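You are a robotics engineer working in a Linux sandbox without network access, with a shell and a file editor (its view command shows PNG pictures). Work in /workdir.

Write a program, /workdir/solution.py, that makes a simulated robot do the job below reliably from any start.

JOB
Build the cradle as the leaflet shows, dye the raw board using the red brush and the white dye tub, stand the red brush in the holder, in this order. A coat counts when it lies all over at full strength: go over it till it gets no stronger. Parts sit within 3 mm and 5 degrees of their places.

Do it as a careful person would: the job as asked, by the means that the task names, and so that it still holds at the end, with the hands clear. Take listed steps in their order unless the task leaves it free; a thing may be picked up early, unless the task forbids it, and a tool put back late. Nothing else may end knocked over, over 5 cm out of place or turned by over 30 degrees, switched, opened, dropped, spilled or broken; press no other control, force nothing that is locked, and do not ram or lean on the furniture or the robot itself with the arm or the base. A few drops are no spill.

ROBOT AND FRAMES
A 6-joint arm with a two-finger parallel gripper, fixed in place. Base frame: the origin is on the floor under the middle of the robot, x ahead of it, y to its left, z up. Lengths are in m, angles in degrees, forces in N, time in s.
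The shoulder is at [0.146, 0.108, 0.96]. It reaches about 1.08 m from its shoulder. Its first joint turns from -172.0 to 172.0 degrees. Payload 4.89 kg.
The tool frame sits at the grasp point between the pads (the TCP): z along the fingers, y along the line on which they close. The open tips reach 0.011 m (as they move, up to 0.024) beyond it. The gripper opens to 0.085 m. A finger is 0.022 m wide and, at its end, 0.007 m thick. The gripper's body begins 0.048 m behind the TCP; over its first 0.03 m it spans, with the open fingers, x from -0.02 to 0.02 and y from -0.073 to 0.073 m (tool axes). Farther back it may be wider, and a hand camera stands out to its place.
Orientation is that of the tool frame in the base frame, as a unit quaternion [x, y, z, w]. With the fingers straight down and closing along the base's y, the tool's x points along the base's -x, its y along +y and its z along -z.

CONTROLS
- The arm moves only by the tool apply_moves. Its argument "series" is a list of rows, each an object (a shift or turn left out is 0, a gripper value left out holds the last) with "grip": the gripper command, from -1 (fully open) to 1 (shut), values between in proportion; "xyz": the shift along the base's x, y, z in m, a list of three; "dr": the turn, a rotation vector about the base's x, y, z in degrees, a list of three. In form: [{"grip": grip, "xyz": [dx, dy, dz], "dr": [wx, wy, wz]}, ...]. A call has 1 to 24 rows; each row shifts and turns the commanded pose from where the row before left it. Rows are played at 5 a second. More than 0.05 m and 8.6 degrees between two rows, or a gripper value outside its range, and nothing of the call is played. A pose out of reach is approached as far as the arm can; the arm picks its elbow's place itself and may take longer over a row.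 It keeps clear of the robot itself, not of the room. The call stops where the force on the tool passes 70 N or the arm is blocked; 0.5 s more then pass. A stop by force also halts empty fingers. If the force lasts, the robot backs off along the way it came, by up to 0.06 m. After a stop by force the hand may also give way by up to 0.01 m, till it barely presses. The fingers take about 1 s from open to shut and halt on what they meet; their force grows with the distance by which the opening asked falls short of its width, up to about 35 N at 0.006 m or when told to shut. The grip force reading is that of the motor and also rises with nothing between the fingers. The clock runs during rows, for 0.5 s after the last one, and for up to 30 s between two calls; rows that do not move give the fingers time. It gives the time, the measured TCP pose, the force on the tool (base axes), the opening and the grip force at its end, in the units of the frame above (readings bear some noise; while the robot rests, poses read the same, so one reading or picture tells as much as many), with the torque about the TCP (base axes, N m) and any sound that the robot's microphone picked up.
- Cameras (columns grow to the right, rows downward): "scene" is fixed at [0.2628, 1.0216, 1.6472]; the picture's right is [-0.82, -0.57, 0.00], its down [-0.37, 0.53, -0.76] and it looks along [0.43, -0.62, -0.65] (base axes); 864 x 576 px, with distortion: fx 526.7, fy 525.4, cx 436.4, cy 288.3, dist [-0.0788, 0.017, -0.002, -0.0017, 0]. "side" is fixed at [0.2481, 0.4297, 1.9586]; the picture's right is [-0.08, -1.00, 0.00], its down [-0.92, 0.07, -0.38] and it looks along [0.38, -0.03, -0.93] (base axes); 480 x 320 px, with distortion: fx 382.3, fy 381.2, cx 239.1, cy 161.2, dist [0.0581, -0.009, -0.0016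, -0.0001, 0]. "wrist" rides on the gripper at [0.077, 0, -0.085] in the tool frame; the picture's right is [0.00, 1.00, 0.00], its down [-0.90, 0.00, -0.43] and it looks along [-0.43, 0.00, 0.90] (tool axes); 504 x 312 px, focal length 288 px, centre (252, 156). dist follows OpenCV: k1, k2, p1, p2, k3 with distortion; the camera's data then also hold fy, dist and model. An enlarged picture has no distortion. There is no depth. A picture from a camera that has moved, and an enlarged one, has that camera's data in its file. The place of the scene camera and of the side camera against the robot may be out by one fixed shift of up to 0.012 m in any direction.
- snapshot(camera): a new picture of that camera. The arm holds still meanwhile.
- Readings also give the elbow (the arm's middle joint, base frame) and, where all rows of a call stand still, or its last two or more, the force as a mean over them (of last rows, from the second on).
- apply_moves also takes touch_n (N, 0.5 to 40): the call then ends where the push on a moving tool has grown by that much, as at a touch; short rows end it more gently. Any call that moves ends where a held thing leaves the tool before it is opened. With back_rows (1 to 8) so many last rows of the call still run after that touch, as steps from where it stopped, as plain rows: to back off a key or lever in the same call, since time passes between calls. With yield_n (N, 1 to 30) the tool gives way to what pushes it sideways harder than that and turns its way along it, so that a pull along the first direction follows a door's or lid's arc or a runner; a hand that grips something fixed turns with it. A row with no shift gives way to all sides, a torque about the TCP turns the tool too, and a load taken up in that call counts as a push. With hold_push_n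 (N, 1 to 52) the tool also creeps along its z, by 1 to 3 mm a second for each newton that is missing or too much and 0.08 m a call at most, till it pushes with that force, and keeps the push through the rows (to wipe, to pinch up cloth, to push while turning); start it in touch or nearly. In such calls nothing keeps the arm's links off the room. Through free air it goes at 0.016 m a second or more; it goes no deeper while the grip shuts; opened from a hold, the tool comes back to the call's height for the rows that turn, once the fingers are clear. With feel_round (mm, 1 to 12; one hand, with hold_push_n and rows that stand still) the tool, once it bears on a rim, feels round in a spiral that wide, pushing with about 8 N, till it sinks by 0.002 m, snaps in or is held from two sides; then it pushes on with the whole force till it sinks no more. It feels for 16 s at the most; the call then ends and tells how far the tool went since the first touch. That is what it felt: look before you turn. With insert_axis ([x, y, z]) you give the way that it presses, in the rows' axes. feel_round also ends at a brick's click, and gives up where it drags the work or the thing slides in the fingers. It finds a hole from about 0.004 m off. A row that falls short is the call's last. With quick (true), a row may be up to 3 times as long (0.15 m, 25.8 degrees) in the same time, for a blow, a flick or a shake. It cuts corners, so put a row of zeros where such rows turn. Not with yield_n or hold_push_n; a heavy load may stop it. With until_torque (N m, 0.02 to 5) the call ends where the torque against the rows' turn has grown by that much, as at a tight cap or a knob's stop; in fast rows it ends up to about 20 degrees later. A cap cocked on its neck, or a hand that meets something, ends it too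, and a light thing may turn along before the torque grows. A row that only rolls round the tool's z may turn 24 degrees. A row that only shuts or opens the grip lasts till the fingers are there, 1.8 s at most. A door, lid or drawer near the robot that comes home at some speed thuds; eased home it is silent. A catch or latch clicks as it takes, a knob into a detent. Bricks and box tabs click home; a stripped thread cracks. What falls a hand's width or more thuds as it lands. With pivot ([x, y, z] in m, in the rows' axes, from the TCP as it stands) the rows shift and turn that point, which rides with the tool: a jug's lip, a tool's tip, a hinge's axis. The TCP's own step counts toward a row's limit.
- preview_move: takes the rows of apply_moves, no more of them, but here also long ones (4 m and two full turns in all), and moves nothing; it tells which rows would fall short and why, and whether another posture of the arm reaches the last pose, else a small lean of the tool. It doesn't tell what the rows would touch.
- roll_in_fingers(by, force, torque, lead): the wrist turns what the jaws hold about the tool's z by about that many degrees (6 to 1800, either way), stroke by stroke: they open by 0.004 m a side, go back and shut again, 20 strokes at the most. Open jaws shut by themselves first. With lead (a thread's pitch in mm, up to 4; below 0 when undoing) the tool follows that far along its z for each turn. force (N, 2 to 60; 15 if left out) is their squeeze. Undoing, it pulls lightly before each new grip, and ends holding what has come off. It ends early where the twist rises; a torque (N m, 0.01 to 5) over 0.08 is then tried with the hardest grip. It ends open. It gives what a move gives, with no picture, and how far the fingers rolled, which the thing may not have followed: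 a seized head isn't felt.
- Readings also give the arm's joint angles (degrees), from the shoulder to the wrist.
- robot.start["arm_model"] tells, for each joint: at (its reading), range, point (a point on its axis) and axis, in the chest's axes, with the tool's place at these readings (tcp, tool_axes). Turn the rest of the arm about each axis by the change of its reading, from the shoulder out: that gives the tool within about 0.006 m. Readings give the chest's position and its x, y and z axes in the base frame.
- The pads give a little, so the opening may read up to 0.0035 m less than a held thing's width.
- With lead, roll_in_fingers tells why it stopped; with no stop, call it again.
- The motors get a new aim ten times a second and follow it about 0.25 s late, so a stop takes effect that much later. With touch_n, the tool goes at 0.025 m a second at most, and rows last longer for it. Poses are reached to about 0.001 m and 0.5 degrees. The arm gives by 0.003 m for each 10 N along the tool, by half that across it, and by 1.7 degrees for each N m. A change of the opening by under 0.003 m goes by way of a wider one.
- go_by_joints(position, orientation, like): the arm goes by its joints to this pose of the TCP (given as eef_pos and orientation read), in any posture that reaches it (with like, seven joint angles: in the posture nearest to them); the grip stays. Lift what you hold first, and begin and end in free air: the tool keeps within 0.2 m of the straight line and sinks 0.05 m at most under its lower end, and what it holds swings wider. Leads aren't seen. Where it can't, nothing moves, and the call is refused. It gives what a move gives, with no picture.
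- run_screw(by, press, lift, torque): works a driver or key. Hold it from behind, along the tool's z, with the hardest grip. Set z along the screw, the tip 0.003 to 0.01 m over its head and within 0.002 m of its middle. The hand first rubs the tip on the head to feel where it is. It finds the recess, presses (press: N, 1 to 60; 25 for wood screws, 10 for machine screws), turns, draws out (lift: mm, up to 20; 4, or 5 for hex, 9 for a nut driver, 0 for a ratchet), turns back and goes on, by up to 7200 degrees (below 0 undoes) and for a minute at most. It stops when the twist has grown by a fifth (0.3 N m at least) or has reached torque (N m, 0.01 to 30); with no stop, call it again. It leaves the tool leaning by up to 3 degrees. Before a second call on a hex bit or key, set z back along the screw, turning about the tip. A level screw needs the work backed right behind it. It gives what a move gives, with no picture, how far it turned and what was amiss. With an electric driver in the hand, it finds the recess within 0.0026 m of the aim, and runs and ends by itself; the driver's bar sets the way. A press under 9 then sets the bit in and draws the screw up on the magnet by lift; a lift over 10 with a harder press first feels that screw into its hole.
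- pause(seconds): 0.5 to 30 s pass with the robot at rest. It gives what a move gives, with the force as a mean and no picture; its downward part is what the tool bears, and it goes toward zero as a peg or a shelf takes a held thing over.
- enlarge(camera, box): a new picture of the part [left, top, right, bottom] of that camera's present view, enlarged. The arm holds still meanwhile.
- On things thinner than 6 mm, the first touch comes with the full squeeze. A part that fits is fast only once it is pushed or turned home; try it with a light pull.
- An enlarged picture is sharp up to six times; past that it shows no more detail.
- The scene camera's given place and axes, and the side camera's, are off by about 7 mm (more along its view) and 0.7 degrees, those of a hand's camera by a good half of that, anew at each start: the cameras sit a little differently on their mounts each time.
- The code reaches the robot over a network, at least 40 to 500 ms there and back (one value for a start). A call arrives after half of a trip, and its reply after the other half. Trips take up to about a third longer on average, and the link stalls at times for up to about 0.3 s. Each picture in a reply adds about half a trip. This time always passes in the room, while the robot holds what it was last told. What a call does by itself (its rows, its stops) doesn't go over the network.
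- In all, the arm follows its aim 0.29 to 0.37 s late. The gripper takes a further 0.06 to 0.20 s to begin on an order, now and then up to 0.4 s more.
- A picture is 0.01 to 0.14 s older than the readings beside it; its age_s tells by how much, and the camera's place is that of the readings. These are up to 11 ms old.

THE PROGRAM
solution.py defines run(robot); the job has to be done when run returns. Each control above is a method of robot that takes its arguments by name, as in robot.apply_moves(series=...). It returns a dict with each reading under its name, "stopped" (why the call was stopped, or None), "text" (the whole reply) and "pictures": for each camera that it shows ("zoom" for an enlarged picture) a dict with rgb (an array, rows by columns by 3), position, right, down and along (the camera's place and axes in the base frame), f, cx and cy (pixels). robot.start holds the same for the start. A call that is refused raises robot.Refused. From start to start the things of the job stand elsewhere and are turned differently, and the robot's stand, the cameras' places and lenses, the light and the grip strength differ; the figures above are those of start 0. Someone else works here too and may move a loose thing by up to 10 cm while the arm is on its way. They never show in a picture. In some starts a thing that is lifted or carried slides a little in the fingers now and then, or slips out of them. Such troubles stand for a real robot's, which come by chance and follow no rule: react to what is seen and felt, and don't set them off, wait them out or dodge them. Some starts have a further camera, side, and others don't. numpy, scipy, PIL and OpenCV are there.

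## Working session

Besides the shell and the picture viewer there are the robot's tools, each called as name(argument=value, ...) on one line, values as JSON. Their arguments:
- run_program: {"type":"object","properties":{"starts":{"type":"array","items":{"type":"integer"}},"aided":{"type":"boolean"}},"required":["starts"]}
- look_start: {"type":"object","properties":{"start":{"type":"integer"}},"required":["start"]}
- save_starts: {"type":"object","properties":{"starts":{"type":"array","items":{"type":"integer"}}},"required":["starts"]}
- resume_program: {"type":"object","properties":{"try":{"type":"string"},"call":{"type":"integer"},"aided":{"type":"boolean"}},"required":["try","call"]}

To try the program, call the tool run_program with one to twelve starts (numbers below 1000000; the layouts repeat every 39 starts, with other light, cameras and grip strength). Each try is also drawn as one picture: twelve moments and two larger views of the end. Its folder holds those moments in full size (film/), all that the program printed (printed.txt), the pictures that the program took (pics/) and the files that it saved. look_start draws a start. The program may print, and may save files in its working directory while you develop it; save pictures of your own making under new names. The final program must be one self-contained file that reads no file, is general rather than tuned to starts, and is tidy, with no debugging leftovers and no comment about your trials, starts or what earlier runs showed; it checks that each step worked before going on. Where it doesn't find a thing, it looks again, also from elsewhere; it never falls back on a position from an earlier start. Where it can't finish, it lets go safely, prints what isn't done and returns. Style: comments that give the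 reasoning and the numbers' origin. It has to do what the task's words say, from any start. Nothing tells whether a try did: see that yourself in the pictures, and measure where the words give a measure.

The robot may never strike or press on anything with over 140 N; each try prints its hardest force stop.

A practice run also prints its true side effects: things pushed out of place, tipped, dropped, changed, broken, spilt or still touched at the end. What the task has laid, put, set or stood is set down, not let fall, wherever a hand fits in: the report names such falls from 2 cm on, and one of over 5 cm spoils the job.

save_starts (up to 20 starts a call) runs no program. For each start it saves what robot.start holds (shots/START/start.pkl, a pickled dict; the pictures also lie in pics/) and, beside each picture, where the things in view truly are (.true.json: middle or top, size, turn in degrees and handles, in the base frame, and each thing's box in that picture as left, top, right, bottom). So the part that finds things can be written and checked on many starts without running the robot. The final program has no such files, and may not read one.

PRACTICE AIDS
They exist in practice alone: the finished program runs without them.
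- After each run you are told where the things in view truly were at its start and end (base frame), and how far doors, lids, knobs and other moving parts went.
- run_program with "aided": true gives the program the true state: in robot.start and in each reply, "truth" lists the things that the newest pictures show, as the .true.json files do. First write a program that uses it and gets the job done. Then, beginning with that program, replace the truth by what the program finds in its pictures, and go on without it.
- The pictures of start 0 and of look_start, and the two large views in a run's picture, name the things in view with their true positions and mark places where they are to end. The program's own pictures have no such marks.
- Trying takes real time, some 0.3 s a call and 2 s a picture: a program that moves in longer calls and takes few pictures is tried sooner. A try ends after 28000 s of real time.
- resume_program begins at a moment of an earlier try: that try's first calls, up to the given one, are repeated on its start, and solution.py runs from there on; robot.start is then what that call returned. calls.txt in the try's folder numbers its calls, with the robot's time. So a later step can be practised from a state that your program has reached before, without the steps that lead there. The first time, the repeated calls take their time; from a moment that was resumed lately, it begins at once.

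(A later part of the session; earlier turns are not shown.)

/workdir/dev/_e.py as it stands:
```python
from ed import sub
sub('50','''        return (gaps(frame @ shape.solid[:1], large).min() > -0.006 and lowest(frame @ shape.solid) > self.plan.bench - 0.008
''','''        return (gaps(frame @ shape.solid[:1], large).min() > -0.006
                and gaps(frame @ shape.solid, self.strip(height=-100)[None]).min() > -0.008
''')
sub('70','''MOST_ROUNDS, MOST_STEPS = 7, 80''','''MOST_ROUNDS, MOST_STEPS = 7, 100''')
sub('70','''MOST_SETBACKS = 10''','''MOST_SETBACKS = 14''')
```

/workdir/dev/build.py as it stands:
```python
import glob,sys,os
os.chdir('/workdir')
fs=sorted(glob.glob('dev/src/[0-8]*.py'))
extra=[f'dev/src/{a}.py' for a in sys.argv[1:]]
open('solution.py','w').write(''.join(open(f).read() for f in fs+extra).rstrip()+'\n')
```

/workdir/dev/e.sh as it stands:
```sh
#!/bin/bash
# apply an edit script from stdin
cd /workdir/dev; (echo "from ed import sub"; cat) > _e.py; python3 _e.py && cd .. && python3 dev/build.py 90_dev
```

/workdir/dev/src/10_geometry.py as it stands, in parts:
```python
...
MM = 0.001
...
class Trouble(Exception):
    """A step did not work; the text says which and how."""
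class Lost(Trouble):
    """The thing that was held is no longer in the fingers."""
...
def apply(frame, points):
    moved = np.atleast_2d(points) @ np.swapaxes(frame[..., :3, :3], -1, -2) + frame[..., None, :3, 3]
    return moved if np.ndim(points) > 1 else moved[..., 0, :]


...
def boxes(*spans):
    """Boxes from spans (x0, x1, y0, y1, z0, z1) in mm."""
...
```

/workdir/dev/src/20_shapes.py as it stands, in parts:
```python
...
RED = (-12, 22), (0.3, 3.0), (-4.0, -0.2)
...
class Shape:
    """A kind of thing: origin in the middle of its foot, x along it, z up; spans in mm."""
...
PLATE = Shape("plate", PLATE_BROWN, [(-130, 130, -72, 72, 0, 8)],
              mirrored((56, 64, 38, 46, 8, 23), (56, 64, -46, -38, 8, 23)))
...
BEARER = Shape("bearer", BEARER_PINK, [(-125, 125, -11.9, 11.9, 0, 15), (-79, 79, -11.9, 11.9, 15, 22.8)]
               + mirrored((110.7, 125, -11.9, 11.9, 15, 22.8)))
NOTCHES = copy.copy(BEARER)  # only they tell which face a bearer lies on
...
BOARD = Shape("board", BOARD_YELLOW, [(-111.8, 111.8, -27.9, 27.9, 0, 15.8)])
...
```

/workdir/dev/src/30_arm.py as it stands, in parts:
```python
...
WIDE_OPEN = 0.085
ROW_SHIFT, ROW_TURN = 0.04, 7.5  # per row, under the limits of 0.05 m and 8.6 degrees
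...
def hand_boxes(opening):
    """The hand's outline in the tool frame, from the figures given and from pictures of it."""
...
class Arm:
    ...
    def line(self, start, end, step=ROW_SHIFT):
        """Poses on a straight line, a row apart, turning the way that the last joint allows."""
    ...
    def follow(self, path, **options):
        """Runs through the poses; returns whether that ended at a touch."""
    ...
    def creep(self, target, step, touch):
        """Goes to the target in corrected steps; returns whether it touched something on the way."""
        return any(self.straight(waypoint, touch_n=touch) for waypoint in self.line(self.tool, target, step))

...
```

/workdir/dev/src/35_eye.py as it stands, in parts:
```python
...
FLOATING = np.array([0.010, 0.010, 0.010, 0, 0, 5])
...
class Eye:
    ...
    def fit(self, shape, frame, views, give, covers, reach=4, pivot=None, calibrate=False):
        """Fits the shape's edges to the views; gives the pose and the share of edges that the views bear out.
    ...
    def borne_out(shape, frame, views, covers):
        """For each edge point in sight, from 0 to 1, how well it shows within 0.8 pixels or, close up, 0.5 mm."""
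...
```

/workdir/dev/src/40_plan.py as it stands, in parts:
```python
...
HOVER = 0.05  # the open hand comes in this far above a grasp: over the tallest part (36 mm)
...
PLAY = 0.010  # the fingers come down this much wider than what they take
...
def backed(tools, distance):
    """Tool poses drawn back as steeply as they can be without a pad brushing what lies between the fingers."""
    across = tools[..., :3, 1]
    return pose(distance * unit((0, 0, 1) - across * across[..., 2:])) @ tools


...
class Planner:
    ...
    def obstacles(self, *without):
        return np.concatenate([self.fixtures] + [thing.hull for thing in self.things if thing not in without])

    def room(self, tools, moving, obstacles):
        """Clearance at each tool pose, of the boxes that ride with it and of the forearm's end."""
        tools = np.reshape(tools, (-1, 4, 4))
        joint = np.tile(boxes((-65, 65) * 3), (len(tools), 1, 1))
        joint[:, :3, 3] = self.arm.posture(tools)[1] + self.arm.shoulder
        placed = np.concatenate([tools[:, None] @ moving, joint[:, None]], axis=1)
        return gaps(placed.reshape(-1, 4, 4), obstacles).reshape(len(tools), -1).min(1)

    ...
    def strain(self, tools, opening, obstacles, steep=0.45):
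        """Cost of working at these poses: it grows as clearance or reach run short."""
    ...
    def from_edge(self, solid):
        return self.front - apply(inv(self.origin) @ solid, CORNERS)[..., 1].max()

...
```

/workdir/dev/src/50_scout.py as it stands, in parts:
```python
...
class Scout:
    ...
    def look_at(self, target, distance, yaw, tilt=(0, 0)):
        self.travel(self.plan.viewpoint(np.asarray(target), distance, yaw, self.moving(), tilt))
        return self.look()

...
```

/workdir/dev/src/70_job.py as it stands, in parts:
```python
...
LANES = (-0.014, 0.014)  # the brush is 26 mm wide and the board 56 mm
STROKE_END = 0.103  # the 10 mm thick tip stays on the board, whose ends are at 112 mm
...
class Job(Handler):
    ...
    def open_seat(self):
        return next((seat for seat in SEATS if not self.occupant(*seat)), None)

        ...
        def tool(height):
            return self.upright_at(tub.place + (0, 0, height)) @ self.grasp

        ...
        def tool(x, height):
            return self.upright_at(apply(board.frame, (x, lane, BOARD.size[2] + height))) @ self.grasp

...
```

```bash
cd /workdir; sed -i '1i Lost=Trouble' dev/src/90_dev.py; grep -ln Lost dev/*.py; dev/e.sh <<'EOF'
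sub('10','''import copy
''','''"""Builds the nail cradle, dyes the raw board on it and stands the brush in its holder.

Everything is found in the hand camera's pictures: roughly by its tint, then finely by fitting a model's edges.
The camera's place on the hand is first calibrated on the cradle's base plate, which also gives the frame for
the parts' seats. The program then keeps a pose for each thing and always does the next step that this state
calls for. So a thing that was moved, has slipped or did not go in is looked for again and the step repeated.
"""
import copy
''')
sub('10','''class Lost(Trouble):
    """The thing that was held is no longer in the fingers."""


''','')
sub('30','raise Lost(','raise Trouble(')
sub('20','''BRUSH = Shape("red brush", RED, [(-16, 82.5, -5, 5, 0.2, 11.8), (-44, -16, -13.5, 13.5, 0.2, 11.8), (-82.5, -44, -13, 13, 1.2, 10.8)],
''','''BRUSH = Shape("red brush", RED,
              [(-16, 82.5, -5, 5, 0.2, 11.8), (-44, -16, -13.5, 13.5, 0.2, 11.8), (-82.5, -44, -13, 13, 1.2, 10.8)],
''')
sub('40','''"""Where a shape can be gripped: from which of its four long faces, how wide and high it is there, where along it."""''','''"""Where a shape can be gripped: from which of its long faces, its width and height there, and where along it."""''')
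sub('40','''boxes((-103, 1000, -1000, -95, 0, 32), (-1500, -103, -1000, -105, 0, 35), (-1500, 1000, -1000, -230, 0, 150))''','''boxes((-103, 1000, -1000, -95, 0, 32), (-1500, -103, -1000, -105, 0, 35),
                                (-1500, 1000, -1000, -230, 0, 150))''')
sub('40','''        for rise, back in itertools.product((0, 0.01, 0.02, 0.035, 0.05, 0.08, 0.12, 0.2, 0.3), (0, 0.02, 0.04, 0.07, 0.11, 0.22)):''','''        for rise, back in itertools.product((0, 0.01, 0.02, 0.035, 0.05, 0.08, 0.12, 0.2, 0.3),
                                            (0, 0.02, 0.04, 0.07, 0.11, 0.22)):''')
sub('40','''"""Poses from here to `end` along the best way that keeps clear; `load` is a held thing's middle in the tool frame."""''','''"""Poses from here to `end` on the best way that keeps clear; `load` is a held thing's middle (tool frame)."""''')
sub('40','''        # A still row at each corner lets the arm catch up with its aim.
        return [t for p, q in zip(best, best[1:]) for t in self.arm.line(p, q, ROW_SHIFT if load is None else 0.03) + [q]]''','''        step = ROW_SHIFT if load is None else 0.03
        # A still row at each corner lets the arm catch up with its aim.
        return [t for p, q in zip(best, best[1:]) for t in self.arm.line(p, q, step) + [q]]''')
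sub('40','''                # Pads that shut from above and below would lever a leaning part, and with it what it leans on.
                total = costs + abs(roll) / 0.6 + 5 * tools[:, 2, 1] ** 2 + self.strain(tools, width + PLAY, self.obstacles(part))
''','''                total = costs + abs(roll) / 0.6 + self.strain(tools, width + PLAY, self.obstacles(part))
                # Pads that shut from above and below would lever a leaning part, and with it what it leans on.
                total += 5 * tools[:, 2, 1] ** 2
''')
sub('40','''            if min(room) < min(room[0], 0) - MM or self.from_edge(shift @ mover.hull) < min(self.from_edge(mover.hull), 0.005):''','''            overhangs = self.from_edge(shift @ mover.hull) < min(self.from_edge(mover.hull), 0.005)
            if min(room) < min(room[0], 0) - MM or overhangs:''')
sub('40','''                costs = np.concatenate(costs) + self.strain(tools, 0, obstacles) + self.strain(shift @ tools, 0, obstacles)''','''                costs = np.concatenate(costs) + sum(self.strain(at, 0, obstacles) for at in (tools, shift @ tools))''')
sub('50','''        return [self.look_at(target, distance, yaw, tilt) for yaw, tilt in ((-45, (28, 0)), (0, (0, -15)), (45, (-28, 0)))]''','''        sides = (-45, (28, 0)), (0, (0, -15)), (45, (-28, 0))
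        return [self.look_at(target, distance, yaw, tilt) for yaw, tilt in sides]''')
sub('50','''self.eye.fit(PLATE, plate.frame, views + close, FLOATING, covers, reach, calibrate=True)''','''self.eye.fit(PLATE, plate.frame, views + close, FLOATING, covers, reach,
                                              calibrate=True)''')
sub('50','''            whole, notches = ((self.eye.borne_out(shape, turned, views, covers) - 0.6).sum() for shape in (BEARER, NOTCHES))''','''            whole, notches = ((self.eye.borne_out(shape, turned, views, covers) - 0.6).sum()
                              for shape in (BEARER, NOTCHES))''')
sub('60','''            if self.plan.room([tool, backed(tool, HOVER)], hand_boxes(min(opening, WIDE_OPEN)), self.plan.obstacles(part)).min() > 0.008:''','''            hand = hand_boxes(min(opening, WIDE_OPEN))
            if self.plan.room([tool, backed(tool, HOVER)], hand, self.plan.obstacles(part)).min() > 0.008:''')
sub('60','''"""The goal or, if the part has turned in the fingers so that the hand has no room there, the goal tipped a little."""''','''"""The goal; tipped a little if the part has turned in the fingers so that the hand has no room there."""''')
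sub('60','''            arm.follow([arm.tool] * 5 + arm.line(arm.tool, shift @ arm.tool, 0.005), hold_push_n=8, insert_axis=[0, 0, -1])''','''            path = [arm.tool] * 5 + arm.line(arm.tool, shift @ arm.tool, 0.005)  # the push builds up first
            arm.follow(path, hold_push_n=8, insert_axis=[0, 0, -1])''')
sub('70','''        points = [*apply(board.frame, [(x, y, 0.016) for x in (-STROKE_END, STROKE_END) for y in LANES]), tub.place + (0, 0, 0.014)]''','''        stroke_ends = apply(board.frame, [(x, y, BOARD.size[2]) for x in (-STROKE_END, STROKE_END) for y in LANES])
        points = [*stroke_ends, tub.place + (0, 0, DIPPED)]''')
sub('70','''arm.creep(tool(0.014), 0.035, touch=3)  # the dye stands 38 mm high, the bristles are 38 mm long''','''arm.creep(tool(DIPPED), 0.035, touch=3)''')
sub('70','''BRUSH_PUSH =''','''DIPPED = 0.014  # the tip's height in the tub: the dye stands 38 mm high, so it wets 24 of the bristles' 38 mm
BRUSH_PUSH =''')
sub('70','''        checks = [(self.open_seat(), "the cradle is not complete"), (not self.coated, "the coat is not at full strength"),
''','''        checks = [(self.open_seat(), "the cradle is not complete"),
                  (not self.coated, "the coat is not known to be at full strength"),
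''')
EOF
awk 'length>120{print FILENAME": "FNR": "$0}' dev/src/[0-8]*; python3 -c "import solution"
```

```text
(no output)
```

run_program(starts=[60,61,62,63,43,46,51,55,45,54,57,50], aided=true)

```text
start 60: the program ran to its end; ended at 949 s after 413 calls; force stops 0; side effects: none; picture: runs/028_start60/film.png
truly, at the start (base frame, m): notched bearer middle [0.617, 0.567, 0.812], turned -91.0 degrees; short nail bar middle [0.613, 0.063, 0.818], turned -4.0 degrees; notched bearer middle [0.662, 0.588, 0.812], turned -89.0 degrees; short nail bar middle [0.687, -0.11, 0.818], turned 38.0 degrees; raw board middle [0.632, 0.296, 0.808], turned -90.0 degrees; red brush middle [0.778, -0.015, 0.886], turned -90.0 degrees; white dye tub middle [0.778, 0.09, 0.828], turned -30.0 degrees; holder top [0.778, -0.015, 0.804], turned -90.0 degrees
truly, at the end (base frame, m): notched bearer middle [0.797, 0.29, 0.821], turned -90.0 degrees; short nail bar middle [0.755, 0.386, 0.838], turned -90.0 degrees; notched bearer middle [0.713, 0.29, 0.821], turned -90.0 degrees; short nail bar middle [0.755, 0.195, 0.838], turned -90.0 degrees; raw board middle [0.755, 0.29, 0.864], turned -90.0 degrees; red brush middle [0.778, -0.015, 0.886], turned -89.0 degrees; white dye tub middle [0.778, 0.09, 0.828], turned -30.0 degrees; holder top [0.778, -0.015, 0.804], turned -90.0 degrees
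ed [-0.4  0.1  0.2] [ 0.  -0.  -0.2] red brush err [ 0.7 -0.3 -1.5] tilt 1/1
   paint F [-0.2, -0.5, 3.2, 2.9, 2.9, 3.6, 3.5, 2.7, 3.7, 2.7, 3.0, 3.4, 3.7, 2.5, 3.4, -0.7]
   hold #50 q0.88 moved [ 2.2 -1.5 -0.1] [ 0.  -0.2  1.8] red brush err [-1.5 -0.1  0.5] tilt 2/0
   sight #50/1 q0.89 board err [-0.6 -0.5 -0.4] yaw -0.1
   coat #50 [44, 46, 48, 46, 47, 45, 42, 44, 46, 51, 52, 51, 50, 50, 48, 48]
   hold #51 q0.84 moved [-1.6  1.4  0.2] [ 0.   0.1 -1.5] red brush err [ 0.1 -0.1 -0.9] tilt 1/2
   pressed left -0.1 off [ 0.4 -0.5] F [-0.77  0.51  4.88]
   seat True left -0.1 F [-0.77  0.51  4.88]
   sight #54/3 q0.76 red brush err [-0.6 -0.4 -0.9]
   sight #56/2 q0.87 board err [-1.2 -0.3 -0.4] yaw -0.1
Done: cradle built, board dyed, brush in its holder.
cpu 95 clock 948.5 pictures 57

start 61: the program ran to its end; ended at 1199 s after 550 calls; force stops 0; side effects: none; picture: runs/028_start61/film.png
truly, at the start (base frame, m): notched bearer middle [0.701, 0.499, 0.812], turned -91.0 degrees; short nail bar middle [0.707, -0.064, 0.818], turned -174.0 degrees; notched bearer middle [0.757, 0.479, 0.812], turned -87.0 degrees; short nail bar middle [0.824, -0.004, 0.818], turned 38.0 degrees; raw board middle [0.709, 0.172, 0.808], turned -85.0 degrees; red brush middle [0.878, -0.115, 0.886], turned -90.0 degrees; white dye tub middle [0.862, -0.226, 0.828], turned -156.0 degrees; holder top [0.878, -0.115, 0.804], turned -90.0 degrees
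truly, at the end (base frame, m): notched bearer middle [0.897, 0.19, 0.821], turned -90.0 degrees; short nail bar middle [0.855, 0.285, 0.838], turned -90.0 degrees; notched bearer middle [0.813, 0.19, 0.821], turned -90.0 degrees; short nail bar middle [0.855, 0.095, 0.838], turned -90.0 degrees; raw board middle [0.855, 0.19, 0.864], turned -90.0 degrees; red brush middle [0.922, -0.218, 0.806], turned 112.0 degrees; white dye tub middle [0.862, -0.226, 0.828], turned -156.0 degrees; holder top [0.878, -0.115, 0.804], turned -90.0 degrees
back: found no place to look from
find_again red brush [ 1.168 -0.441  0.964] # 104
Setback: found no place to look from
find_again red brush [ 1.168 -0.441  0.964] # 104
Setback: found no place to look from
find_again red brush [ 1.168 -0.441  0.964] # 104
Setback: found no place to look from
find_again red brush [ 1.168 -0.441  0.964] # 104
Setback: found no place to look from
find_again red brush [ 1.168 -0.441  0.964] # 104
Setback: found no place to look from
find_again red brush [ 1.168 -0.441  0.964] # 104
Setback: found no place to look from
find_again red brush [ 1.168 -0.441  0.964] # 104
Setback: found no place to look from
Not done: the coat is not known to be at full strength; the brush is not in the holder; the red brush was lost from sight
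cpu 246 clock 1198.9 pictures 104

start 62: the program ran to its end; ended at 954 s after 404 calls; force stops 0; side effects: none; picture: runs/028_start62/film.png
truly, at the start (base frame, m): notched bearer middle [0.759, 0.541, 0.812], turned -92.0 degrees; short nail bar middle [0.753, -0.007, 0.818], turned 20.0 degrees; notched bearer middle [0.821, 0.57, 0.812], turned 84.0 degrees; short nail bar middle [0.887, -0.121, 0.818], turned -88.0 degrees; raw board middle [0.759, 0.282, 0.808], turned -74.0 degrees; red brush middle [0.928, -0.015, 0.886], turned -90.0 degrees; white dye tub middle [0.871, 0.08, 0.828], turned -112.0 degrees; holder top [0.928, -0.015, 0.804], turned -90.0 degrees
truly, at the end (base frame, m): notched bearer middle [0.947, 0.29, 0.821], turned -90.0 degrees; short nail bar middle [0.905, 0.195, 0.838], turned -90.0 degrees; notched bearer middle [0.863, 0.29, 0.821], turned 90.0 degrees; short nail bar middle [0.904, 0.385, 0.838], turned -90.0 degrees; raw board middle [0.904, 0.29, 0.864], turned -90.0 degrees; red brush middle [0.928, -0.019, 0.887], turned -90.0 degrees; white dye tub middle [0.871, 0.08, 0.828], turned -112.0 degrees; holder top [0.928, -0.015, 0.804], turned -90.0 degrees
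d #49 q0.91 moved [ 0.4 -0.1  0.2] [0.  0.  0.1] red brush err [-0.8 -0.1 -0.8]
   paint F [-0.3, 1.0, 3.7, 2.7, 2.9, 3.0, 3.4, 2.7, 2.3, 2.7, 2.8, 3.3, 3.3, 2.9, 2.4, -0.2]
   hold #50 q0.90 moved [-0.6 -0.   0.1] [ 0.  -0.1 -0. ] red brush err [-0.8 -0.5 -1.4] tilt 0/1
   sight #50/1 q0.89 board err [-0.6 -0.3 -0.3] yaw -0.0
   coat #50 [47, 49, 51, 50, 52, 54, 52, 50, 42, 42, 45, 47, 46, 49, 47, 47]
   hold #51 q0.81 moved [ 0.3  0.1 -0.2] [ 0.   0.  -0.1] red brush err [-0.8  0.4 -1. ]
   pressed left -0.5 off [0.1 0.1] F [-0.05  1.14  5.48]
   seat True left -0.5 F [-0.05  1.14  5.48]
   sight #54/3 q0.74 red brush err [-1.1 -0.2 -2.4] tilt 2/3
   sight #56/2 q0.90 board err [-0.9 -0.2 -0.3] yaw -0.0
Done: cradle built, board dyed, brush in its holder.
cpu 88 clock 953.3 pictures 57

start 63: the program ran to its end; ended at 900 s after 417 calls; force stops 0; side effects: none; picture: runs/028_start63/film.png
truly, at the start (base frame, m): notched bearer middle [0.702, 0.496, 0.812], turned -98.0 degrees; short nail bar middle [0.709, -0.04, 0.818], turned -14.0 degrees; notched bearer middle [0.774, 0.487, 0.812], turned -95.0 degrees; short nail bar middle [0.797, -0.036, 0.818], turned 169.0 degrees; raw board middle [0.709, 0.226, 0.808], turned -91.0 degrees; red brush middle [0.878, -0.115, 0.886], turned -90.0 degrees; white dye tub middle [0.81, -0.199, 0.828], turned 10.0 degrees; holder top [0.878, -0.115, 0.804], turned -90.0 degrees
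truly, at the end (base frame, m): notched bearer middle [0.897, 0.19, 0.821], turned -90.0 degrees; short nail bar middle [0.855, 0.285, 0.838], turned -90.0 degrees; notched bearer middle [0.813, 0.19, 0.821], turned -90.0 degrees; short nail bar middle [0.855, 0.095, 0.838], turned -90.0 degrees; raw board middle [0.854, 0.19, 0.864], turned -90.0 degrees; red brush middle [0.877, -0.119, 0.887], turned -90.0 degrees; white dye tub middle [0.81, -0.199, 0.828], turned 10.0 degrees; holder top [0.878, -0.115, 0.804], turned -90.0 degrees
hold #49 q0.91 moved [-0.5  0.3  0.1] [-0.   0.  -0.2] red brush err [ 1.   0.2 -1. ]
   paint F [0.1, -0.3, 2.2, 3.0, 3.6, 2.6, 2.8, 2.7, 2.8, 3.4, 3.8, 2.4, 2.2, 2.1, 3.3, -0.0]
   hold #50 q0.89 moved [ 0.1  0.1 -0.6] [ 0.  -0.  -0.1] red brush err [ 1.2  0.  -0.8]
   sight #50/1 q0.91 board err [ 1.4  0.1 -0.1] yaw -0.3
   coat #50 [46, 47, 48, 46, 47, 45, 42, 44, 48, 52, 53, 52, 51, 51, 49, 47]
   hold #51 q0.90 moved [ 0.5 -0.2  0.3] [ 0.  -0.1  0.2] red brush err [ 1.1  0.5 -1. ]
   pressed left -0.4 off [-0.1 -0.2] F [-0.44  0.11  5.83]
   seat True left -0.4 F [-0.44  0.11  5.83]
   sight #54/3 q0.69 red brush err [ 2.   1.  -2.1] tilt 3/2
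   sight #56/2 q0.88 board err [ 1.3  0.2 -0.1] yaw -0.2
Done: cradle built, board dyed, brush in its holder.
cpu 101 clock 900.1 pictures 57

start 43: the program ran to its end; ended at 1073 s after 554 calls; force stops 0; side effects: none; picture: runs/028_start43/film.png
truly, at the start (base frame, m): notched bearer middle [0.761, 0.546, 0.812], turned -93.0 degrees; short nail bar middle [0.78, -0.042, 0.818], turned -54.0 degrees; notched bearer middle [0.827, 0.491, 0.812], turned -90.0 degrees; short nail bar middle [0.897, -0.022, 0.818], turned -169.0 degrees; raw board middle [0.78, 0.222, 0.808], turned -80.0 degrees; red brush middle [0.928, -0.115, 0.886], turned -90.0 degrees; white dye tub middle [0.902, -0.235, 0.828], turned -78.0 degrees; holder top [0.928, -0.115, 0.804], turned -90.0 degrees
truly, at the end (base frame, m): notched bearer middle [0.947, 0.19, 0.821], turned -90.0 degrees; short nail bar middle [0.905, 0.286, 0.838], turned -90.0 degrees; notched bearer middle [0.863, 0.19, 0.821], turned -90.0 degrees; short nail bar middle [0.905, 0.095, 0.838], turned -90.0 degrees; raw board middle [0.905, 0.19, 0.864], turned -90.0 degrees; red brush middle [0.928, -0.119, 0.886], turned -90.0 degrees; white dye tub middle [0.902, -0.235, 0.828], turned -78.0 degrees; holder top [0.928, -0.115, 0.804], turned -90.0 degrees
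old #73 q0.93 moved [-2.7 -0.   0.1] [-0.   0.1 -0.2] red brush err [-0.1 -0.1  0.6]
   paint F [-0.3, 1.0, 3.5, 2.7, 3.0, 2.7, 2.7, 2.9, 2.9, 2.8, 2.4, 2.2, 2.6, 2.8, 3.4, -0.4]
   hold #74 q0.92 moved [-0.3  0.1 -0.1] [ 0.  -0.1 -0.1] red brush err [ 0.1 -0.6 -0.8]
   sight #74/1 q0.86 board err [-0.1 -1.7  0.6] yaw -0.1
   coat #74 [46, 46, 48, 45, 47, 45, 42, 44, 48, 50, 52, 49, 49, 49, 47, 46]
   hold #75 q0.90 moved [ 0.2 -0.2  0.1] [-0.   0.   0.1] red brush err [-0.3 -0.6 -0.2]
   pressed left -0.4 off [ 0.5 -0.2] F [-1.09  0.42  3.5 ]
   seat True left -0.4 F [-1.09  0.42  3.5 ]
   sight #78/3 q0.71 red brush err [ 1.3 -0.4 -0.4] tilt 3/3
   sight #80/2 q0.90 board err [ 0.2 -1.3  0.6] yaw -0.1
Done: cradle built, board dyed, brush in its holder.
cpu 127 clock 1073.0 pictures 81

start 46: the program ran to its end; ended at 947 s after 408 calls; force stops 0; side effects: none; picture: runs/028_start46/film.png
truly, at the start (base frame, m): notched bearer middle [0.736, 0.455, 0.812], turned -92.0 degrees; short nail bar middle [0.749, -0.088, 0.818], turned 4.0 degrees; notched bearer middle [0.813, 0.525, 0.812], turned -90.0 degrees; short nail bar middle [0.826, -0.123, 0.818], turned 157.0 degrees; raw board middle [0.77, 0.171, 0.808], turned -86.0 degrees; red brush middle [0.928, -0.115, 0.886], turned -90.0 degrees; white dye tub middle [0.945, -0.025, 0.828], turned -80.0 degrees; holder top [0.928, -0.115, 0.804], turned -90.0 degrees
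truly, at the end (base frame, m): notched bearer middle [0.863, 0.19, 0.821], turned -90.0 degrees; short nail bar middle [0.905, 0.285, 0.838], turned -90.0 degrees; notched bearer middle [0.947, 0.189, 0.821], turned -90.0 degrees; short nail bar middle [0.904, 0.094, 0.838], turned -90.0 degrees; raw board middle [0.905, 0.191, 0.864], turned -90.0 degrees; red brush middle [0.928, -0.115, 0.886], turned -90.0 degrees; white dye tub middle [0.945, -0.025, 0.828], turned -80.0 degrees; holder top [0.928, -0.115, 0.804], turned -90.0 degrees
-0.9 -0.7]
   hold #49 q0.89 moved [-0.2  0.3 -0.1] [ 0.  -0.  -0.2] red brush err [ 2.5 -0.4 -1.9] tilt 0/1
   paint F [-0.1, -0.2, 2.0, 2.9, 2.8, 1.9, 2.5, 3.5, 3.3, 2.8, 2.8, 2.6, 3.1, 3.2, 3.7, -0.1]
   hold #50 q0.90 moved [0.  0.2 0.1] [ 0.   0.  -0.1] red brush err [ 3.2 -0.4 -1.9]
   sight #50/1 q0.87 board err [ 0.9 -0.6 -0.4] yaw -0.2
   coat #50 [45, 46, 48, 46, 47, 44, 42, 42, 48, 50, 52, 50, 50, 49, 48, 45]
   hold #51 q0.86 moved [ 0.7 -0.7 -0.2] [0.  0.  0.5] red brush err [ 2.  -0.4 -1.5]
   pressed left -0.6 off [0.1 0.5] F [0.33 0.94 5.57]
   seat True left -0.6 F [0.33 0.94 5.57]
   sight #54/3 q0.71 red brush err [ 1.6 -0.5 -1.2]
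   sight #56/2 q0.79 board err [ 0.5 -0.8 -0.4] yaw -0.2
Done: cradle built, board dyed, brush in its holder.
cpu 97 clock 947.0 pictures 57

start 51: the program ran to its end; ended at 1166 s after 536 calls; force stops 0; side effects: none; picture: runs/028_start51/film.png
truly, at the start (base frame, m): notched bearer middle [0.754, 0.478, 0.812], turned -97.0 degrees; short nail bar middle [0.748, -0.188, 0.818], turned 10.0 degrees; notched bearer middle [0.815, 0.482, 0.812], turned -87.0 degrees; short nail bar middle [0.846, -0.145, 0.818], turned -142.0 degrees; raw board middle [0.78, 0.075, 0.808], turned -69.0 degrees; red brush middle [0.928, -0.115, 0.886], turned -90.0 degrees; white dye tub middle [0.768, 0.265, 0.828], turned 169.0 degrees; holder top [0.928, -0.115, 0.804], turned -90.0 degrees
truly, at the end (base frame, m): notched bearer middle [0.947, 0.19, 0.821], turned -90.0 degrees; short nail bar middle [0.906, 0.285, 0.838], turned -90.0 degrees; notched bearer middle [0.863, 0.19, 0.821], turned -90.0 degrees; short nail bar middle [0.905, 0.094, 0.838], turned -90.0 degrees; raw board middle [0.905, 0.191, 0.864], turned -90.0 degrees; red brush middle [0.928, -0.118, 0.887], turned -89.0 degrees; white dye tub middle [0.768, 0.265, 0.828], turned 169.0 degrees; holder top [0.928, -0.115, 0.804], turned -90.0 degrees
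   hold #71 q0.90 moved [-0.8  0.2  0.2] [ 0.  -0.1 -0.2] red brush err [ 0.5 -0.1 -0.7]
   paint F [-0.1, 0.1, 2.4, 3.1, 2.5, 2.3, 3.0, 3.0, 3.5, 3.0, 2.9, 2.4, 3.5, 2.7, 3.3, -0.5]
   hold #72 q0.91 moved [0.1 0.4 0. ] [ 0.   0.1 -0.1] red brush err [ 0.7 -0.7 -0.7]
   sight #72/1 q0.87 board err [ 0.2 -1.1 -0.1] yaw 0.0
   coat #72 [45, 45, 47, 45, 46, 45, 42, 43, 48, 49, 51, 49, 49, 49, 47, 46]
   hold #73 q0.88 moved [ 0.1 -0.2 -0. ] [-0.  -0.   0.2] red brush err [ 0.5 -0.4 -0.4]
   pressed left -0.4 off [ 0.6 -0.1] F [ 0.06 -0.5   3.54]
   seat True left -0.4 F [ 0.06 -0.5   3.54]
   sight #76/3 q0.70 red brush err [ 1.2 -0.8 -1.1] tilt 2/2
   sight #78/2 q0.89 board err [ 0.4 -0.9 -0.1] yaw -0.1
Done: cradle built, board dyed, brush in its holder.
cpu 204 clock 1165.5 pictures 79

start 55: the program ran to its end; ended at 882 s after 434 calls; force stops 0; side effects: none; picture: runs/028_start55/film.png
truly, at the start (base frame, m): notched bearer middle [0.742, 0.391, 0.812], turned -94.0 degrees; short nail bar middle [0.742, -0.204, 0.818], turned 157.0 degrees; notched bearer middle [0.81, 0.455, 0.812], turned 83.0 degrees; short nail bar middle [0.852, -0.126, 0.818], turned -18.0 degrees; raw board middle [0.763, 0.123, 0.808], turned -109.0 degrees; red brush middle [0.928, -0.215, 0.886], turned -90.0 degrees; white dye tub middle [0.864, -0.338, 0.828], turned 52.0 degrees
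truly, at the end (base frame, m): notched bearer middle [0.947, 0.09, 0.821], turned -90.0 degrees; short nail bar middle [0.906, 0.186, 0.838], turned -90.0 degrees; notched bearer middle [0.863, 0.09, 0.821], turned 90.0 degrees; short nail bar middle [0.905, -0.005, 0.838], turned -90.0 degrees; raw board middle [0.905, 0.09, 0.864], turned -90.0 degrees; red brush middle [0.927, -0.215, 0.886], turned -89.0 degrees; white dye tub middle [0.864, -0.338, 0.828], turned 52.0 degrees; holder top [0.928, -0.215, 0.804], turned -90.0 degrees
ld #49 q0.89 moved [-1.8  1.3 -0.4] [ 0.  -0.  -1.1] red brush err [ 2.2  1.1 -3.6] tilt 2/2
   paint F [0.1, 0.4, 3.8, 2.9, 2.5, 1.4, 2.9, 3.1, 3.6, 3.3, 2.4, 2.3, 2.8, 3.6, 3.5, -0.4]
   hold #50 q0.91 moved [-0.1 -0.   0. ] [ 0.  -0.   0.4] red brush err [ 2.5  0.8 -3.3]
   sight #50/1 q0.82 board err [0.1 1.7 0.2] yaw -0.1
   coat #50 [44, 46, 48, 45, 46, 44, 42, 43, 46, 49, 51, 50, 49, 48, 46, 46]
   hold #51 q0.85 moved [ 0.5 -0.2  0.2] [-0.  -0.   0.5] red brush err [ 2.3  1.9 -3.1] tilt 0/1
   pressed left -2.4 off [ 0.1 -0.3] F [-1.    0.32  3.66]
   seat True left -2.4 F [-1.    0.32  3.66]
   sight #54/3 q0.69 red brush err [ 1.2  1.3 -0.5]
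   sight #56/2 q0.85 board err [0.4 2.  0.2] yaw -0.1
Done: cradle built, board dyed, brush in its holder.
cpu 103 clock 882.3 pictures 57

start 45: the program ran to its end; ended at 931 s after 460 calls; force stops 0; side effects: none; picture: runs/028_start45/film.png
truly, at the start (base frame, m): notched bearer middle [0.602, 0.459, 0.812], turned -88.0 degrees; short nail bar middle [0.766, -0.074, 0.818], turned -7.0 degrees; notched bearer middle [0.657, 0.448, 0.812], turned -91.0 degrees; short nail bar middle [0.627, -0.128, 0.818], turned 78.0 degrees; raw board middle [0.612, 0.165, 0.808], turned 84.0 degrees; red brush middle [0.778, -0.165, 0.886], turned -90.0 degrees; white dye tub middle [0.789, -0.271, 0.828], turned 77.0 degrees; holder top [0.778, -0.165, 0.804], turned -90.0 degrees
truly, at the end (base frame, m): notched bearer middle [0.797, 0.14, 0.821], turned -90.0 degrees; short nail bar middle [0.755, 0.235, 0.838], turned -90.0 degrees; notched bearer middle [0.713, 0.14, 0.821], turned -90.0 degrees; short nail bar middle [0.755, 0.045, 0.838], turned -90.0 degrees; raw board middle [0.755, 0.139, 0.864], turned 90.0 degrees; red brush middle [0.779, -0.165, 0.886], turned -90.0 degrees; white dye tub middle [0.789, -0.271, 0.828], turned 77.0 degrees; holder top [0.778, -0.165, 0.804], turned -90.0 degrees
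0.3]
   hold #59 q0.93 moved [-0.8 -0.  -0.2] [-0.  0. -0.] red brush err [-0.4  0.7  0.6]
   paint F [-0.4, 0.7, 2.4, 3.2, 2.1, 3.2, 3.1, 2.0, 2.9, 3.5, 2.8, 3.3, 2.6, 2.5, 3.1, -0.1]
   hold #60 q0.92 moved [ 0.6  0.3 -0.4] [ 0.  -0.1 -0.1] red brush err [-0.5 -0.   0.7] tilt 0/1
   sight #60/1 q0.91 board err [-0.3  0.8  0.6] yaw -0.3
   coat #60 [46, 49, 50, 47, 51, 51, 48, 46, 47, 45, 46, 46, 49, 48, 46, 46]
   hold #61 q0.92 moved [-0.4 -0.  -0. ] [-0.  -0.  -0.1] red brush err [-0.6  0.9  0.1]
   pressed left -0.2 off [0.6 0.3] F [-0.19 -0.48  3.37]
   seat True left -0.2 F [-0.19 -0.48  3.37]
   sight #64/3 q0.79 red brush err [-0.2  0.8 -1.2]
   sight #66/2 q0.88 board err [0.5 1.1 0.6] yaw -0.2
Done: cradle built, board dyed, brush in its holder.
cpu 168 clock 931.4 pictures 67

start 54: the program ran to its end; ended at 792 s after 399 calls; force stops 0; side effects: none; picture: runs/028_start54/film.png
truly, at the start (base frame, m): notched bearer middle [0.705, 0.511, 0.812], turned -86.0 degrees; short nail bar middle [0.718, -0.114, 0.818], turned 2.0 degrees; notched bearer middle [0.759, 0.477, 0.812], turned -88.0 degrees; short nail bar middle [0.809, -0.138, 0.818], turned -177.0 degrees; raw board middle [0.702, 0.216, 0.808], turned -84.0 degrees; red brush middle [0.878, -0.115, 0.886], turned -90.0 degrees; white dye tub middle [0.9, -0.013, 0.828], turned -2.0 degrees; holder top [0.878, -0.115, 0.804], turned -90.0 degrees
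truly, at the end (base frame, m): notched bearer middle [0.897, 0.19, 0.821], turned -90.0 degrees; short nail bar middle [0.856, 0.285, 0.838], turned -90.0 degrees; notched bearer middle [0.813, 0.19, 0.821], turned -90.0 degrees; short nail bar middle [0.854, 0.095, 0.838], turned -90.0 degrees; raw board middle [0.855, 0.19, 0.864], turned -90.0 degrees; red brush middle [0.877, -0.114, 0.886], turned -90.0 degrees; white dye tub middle [0.9, -0.013, 0.828], turned -2.0 degrees; holder top [0.878, -0.115, 0.804], turned -90.0 degrees
9 q0.89 moved [-2.8  0.3  0.2] [-0.  -0.  -0.4] red brush err [ 1.7 -1.4 -0.7] tilt 0/1
   paint F [-0.5, -0.1, 1.7, 3.9, 2.4, 3.2, 3.6, 2.8, 3.0, 3.3, 2.3, 3.0, 4.0, 2.6, 3.1, -0.0]
   hold #50 q0.92 moved [-0.4  0.2 -0.3] [-0.  0. -0.] red brush err [ 2.3 -1.5 -0.9] tilt 0/1
   sight #50/1 q0.91 board err [ 0.6 -0.8  0.6] yaw -0.0
   coat #50 [51, 54, 56, 57, 57, 59, 57, 54, 49, 47, 51, 53, 52, 55, 53, 51]
   hold #51 q0.83 moved [-0.4 -0.3 -0.1] [-0.1 -0.1  0.2] red brush err [ 1.9 -1.3 -0.4]
   pressed left -0.7 off [-0.2 -0.3] F [-0.31 -0.19  4.35]
   seat True left -0.7 F [-0.31 -0.19  4.35]
   sight #54/3 q0.71 red brush err [ 1.7 -1.5 -1.3]
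   sight #56/2 q0.88 board err [ 1.2 -0.7  0.6] yaw -0.0
Done: cradle built, board dyed, brush in its holder.
cpu 103 clock 791.8 pictures 57

start 57: the program ran to its end; ended at 818 s after 404 calls; force stops 0; side effects: none; picture: runs/028_start57/film.png
truly, at the start (base frame, m): notched bearer middle [0.692, 0.367, 0.812], turned -91.0 degrees; short nail bar middle [0.692, -0.196, 0.818], turned 2.0 degrees; notched bearer middle [0.738, 0.39, 0.812], turned -88.0 degrees; short nail bar middle [0.878, -0.325, 0.818], turned -137.0 degrees; raw board middle [0.728, 0.072, 0.808], turned 85.0 degrees; red brush middle [0.878, -0.215, 0.886], turned -90.0 degrees; white dye tub middle [0.817, -0.118, 0.828], turned -64.0 degrees; holder top [0.878, -0.215, 0.804], turned -90.0 degrees
truly, at the end (base frame, m): notched bearer middle [0.897, 0.09, 0.821], turned -90.0 degrees; short nail bar middle [0.856, 0.185, 0.838], turned -90.0 degrees; notched bearer middle [0.813, 0.09, 0.821], turned -90.0 degrees; short nail bar middle [0.854, -0.005, 0.838], turned -90.0 degrees; raw board middle [0.855, 0.09, 0.864], turned 90.0 degrees; red brush middle [0.877, -0.211, 0.886], turned -90.0 degrees; white dye tub middle [0.817, -0.118, 0.828], turned -64.0 degrees; holder top [0.878, -0.215, 0.804], turned -90.0 degrees
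]
   hold #49 q0.92 moved [-0.2 -0.  -0. ] [-0. -0.  0.] red brush err [ 0.7 -0.8 -1.1]
   paint F [-0.3, 0.2, 2.3, 2.7, 2.5, 3.1, 3.1, 2.5, 2.9, 2.8, 3.2, 3.4, 3.2, 2.9, 1.4, -0.5]
   hold #50 q0.91 moved [ 0.   0.2 -0.2] [-0.  -0.  -0.1] red brush err [ 0.6 -0.9 -1.2]
   sight #50/1 q0.90 board err [ 0.5 -1.6 -0.2] yaw 0.2
   coat #50 [47, 49, 51, 47, 50, 50, 47, 45, 46, 44, 46, 46, 49, 47, 45, 44]
   hold #51 q0.87 moved [ 0.  -0.3  0.1] [ 0.  -0.   0.1] red brush err [ 1.2 -0.6 -0.6]
   pressed left -0.5 off [-0.6 -0.2] F [-1.65  0.22  4.2 ]
   seat True left -0.5 F [-1.65  0.22  4.2 ]
   sight #54/3 q0.64 red brush err [ 0.5 -1.2 -1. ] tilt 3/3
   sight #56/2 q0.91 board err [ 0.3 -1.6 -0.2] yaw 0.2
Done: cradle built, board dyed, brush in its holder.
cpu 102 clock 818.4 pictures 57

start 50: the program ran to its end; ended at 798 s after 409 calls; force stops 0; side effects: none; picture: runs/028_start50/film.png
truly, at the start (base frame, m): notched bearer middle [0.706, 0.603, 0.812], turned -92.0 degrees; short nail bar middle [0.833, -0.112, 0.818], turned 48.0 degrees; notched bearer middle [0.776, 0.617, 0.812], turned -85.0 degrees; short nail bar middle [0.747, 0.05, 0.818], turned -62.0 degrees; raw board middle [0.716, 0.276, 0.808], turned -91.0 degrees; red brush middle [0.878, -0.015, 0.886], turned -90.0 degrees; white dye tub middle [0.894, 0.086, 0.828], turned -93.0 degrees; holder top [0.878, -0.015, 0.804], turned -90.0 degrees
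truly, at the end (base frame, m): notched bearer middle [0.897, 0.29, 0.821], turned -90.0 degrees; short nail bar middle [0.854, 0.195, 0.838], turned -90.0 degrees; notched bearer middle [0.813, 0.29, 0.821], turned -90.0 degrees; short nail bar middle [0.855, 0.386, 0.838], turned -90.0 degrees; raw board middle [0.855, 0.29, 0.864], turned -90.0 degrees; red brush middle [0.878, -0.019, 0.886], turned -90.0 degrees; white dye tub middle [0.894, 0.086, 0.828], turned -93.0 degrees; holder top [0.878, -0.015, 0.804], turned -90.0 degrees
4]
   hold #49 q0.91 moved [-0.2  0.2 -0.2] [-0.   0.1 -0.1] red brush err [ 0.5  0.9 -1.2]
   paint F [-0.1, 1.1, 3.3, 3.3, 2.9, 2.1, 2.7, 3.2, 3.3, 3.6, 2.7, 2.9, 2.1, 3.3, 3.1, -0.1]
   hold #50 q0.92 moved [0.  0.3 0.1] [ 0.  -0.1  0.1] red brush err [ 0.2  0.9 -0.9]
   sight #50/1 q0.89 board err [-0.1  0.8 -0.1] yaw -0.3
   coat #50 [45, 47, 49, 46, 47, 46, 42, 44, 48, 51, 53, 51, 51, 51, 49, 48]
   hold #51 q0.91 moved [ 0.3 -0.1 -0.1] [-0.  -0.   0.1] red brush err [ 0.1  0.5 -1.2]
   pressed left -0.5 off [0.5 0.1] F [-1.45 -0.75  4.15]
   seat True left -0.5 F [-1.45 -0.75  4.15]
   sight #54/3 q0.59 red brush err [ 0.4  0.6 -1.1] tilt 3/3
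   sight #56/2 q0.89 board err [-0.5  1.  -0.1] yaw -0.3
Done: cradle built, board dyed, brush in its holder.
cpu 91 clock 798.5 pictures 57
```

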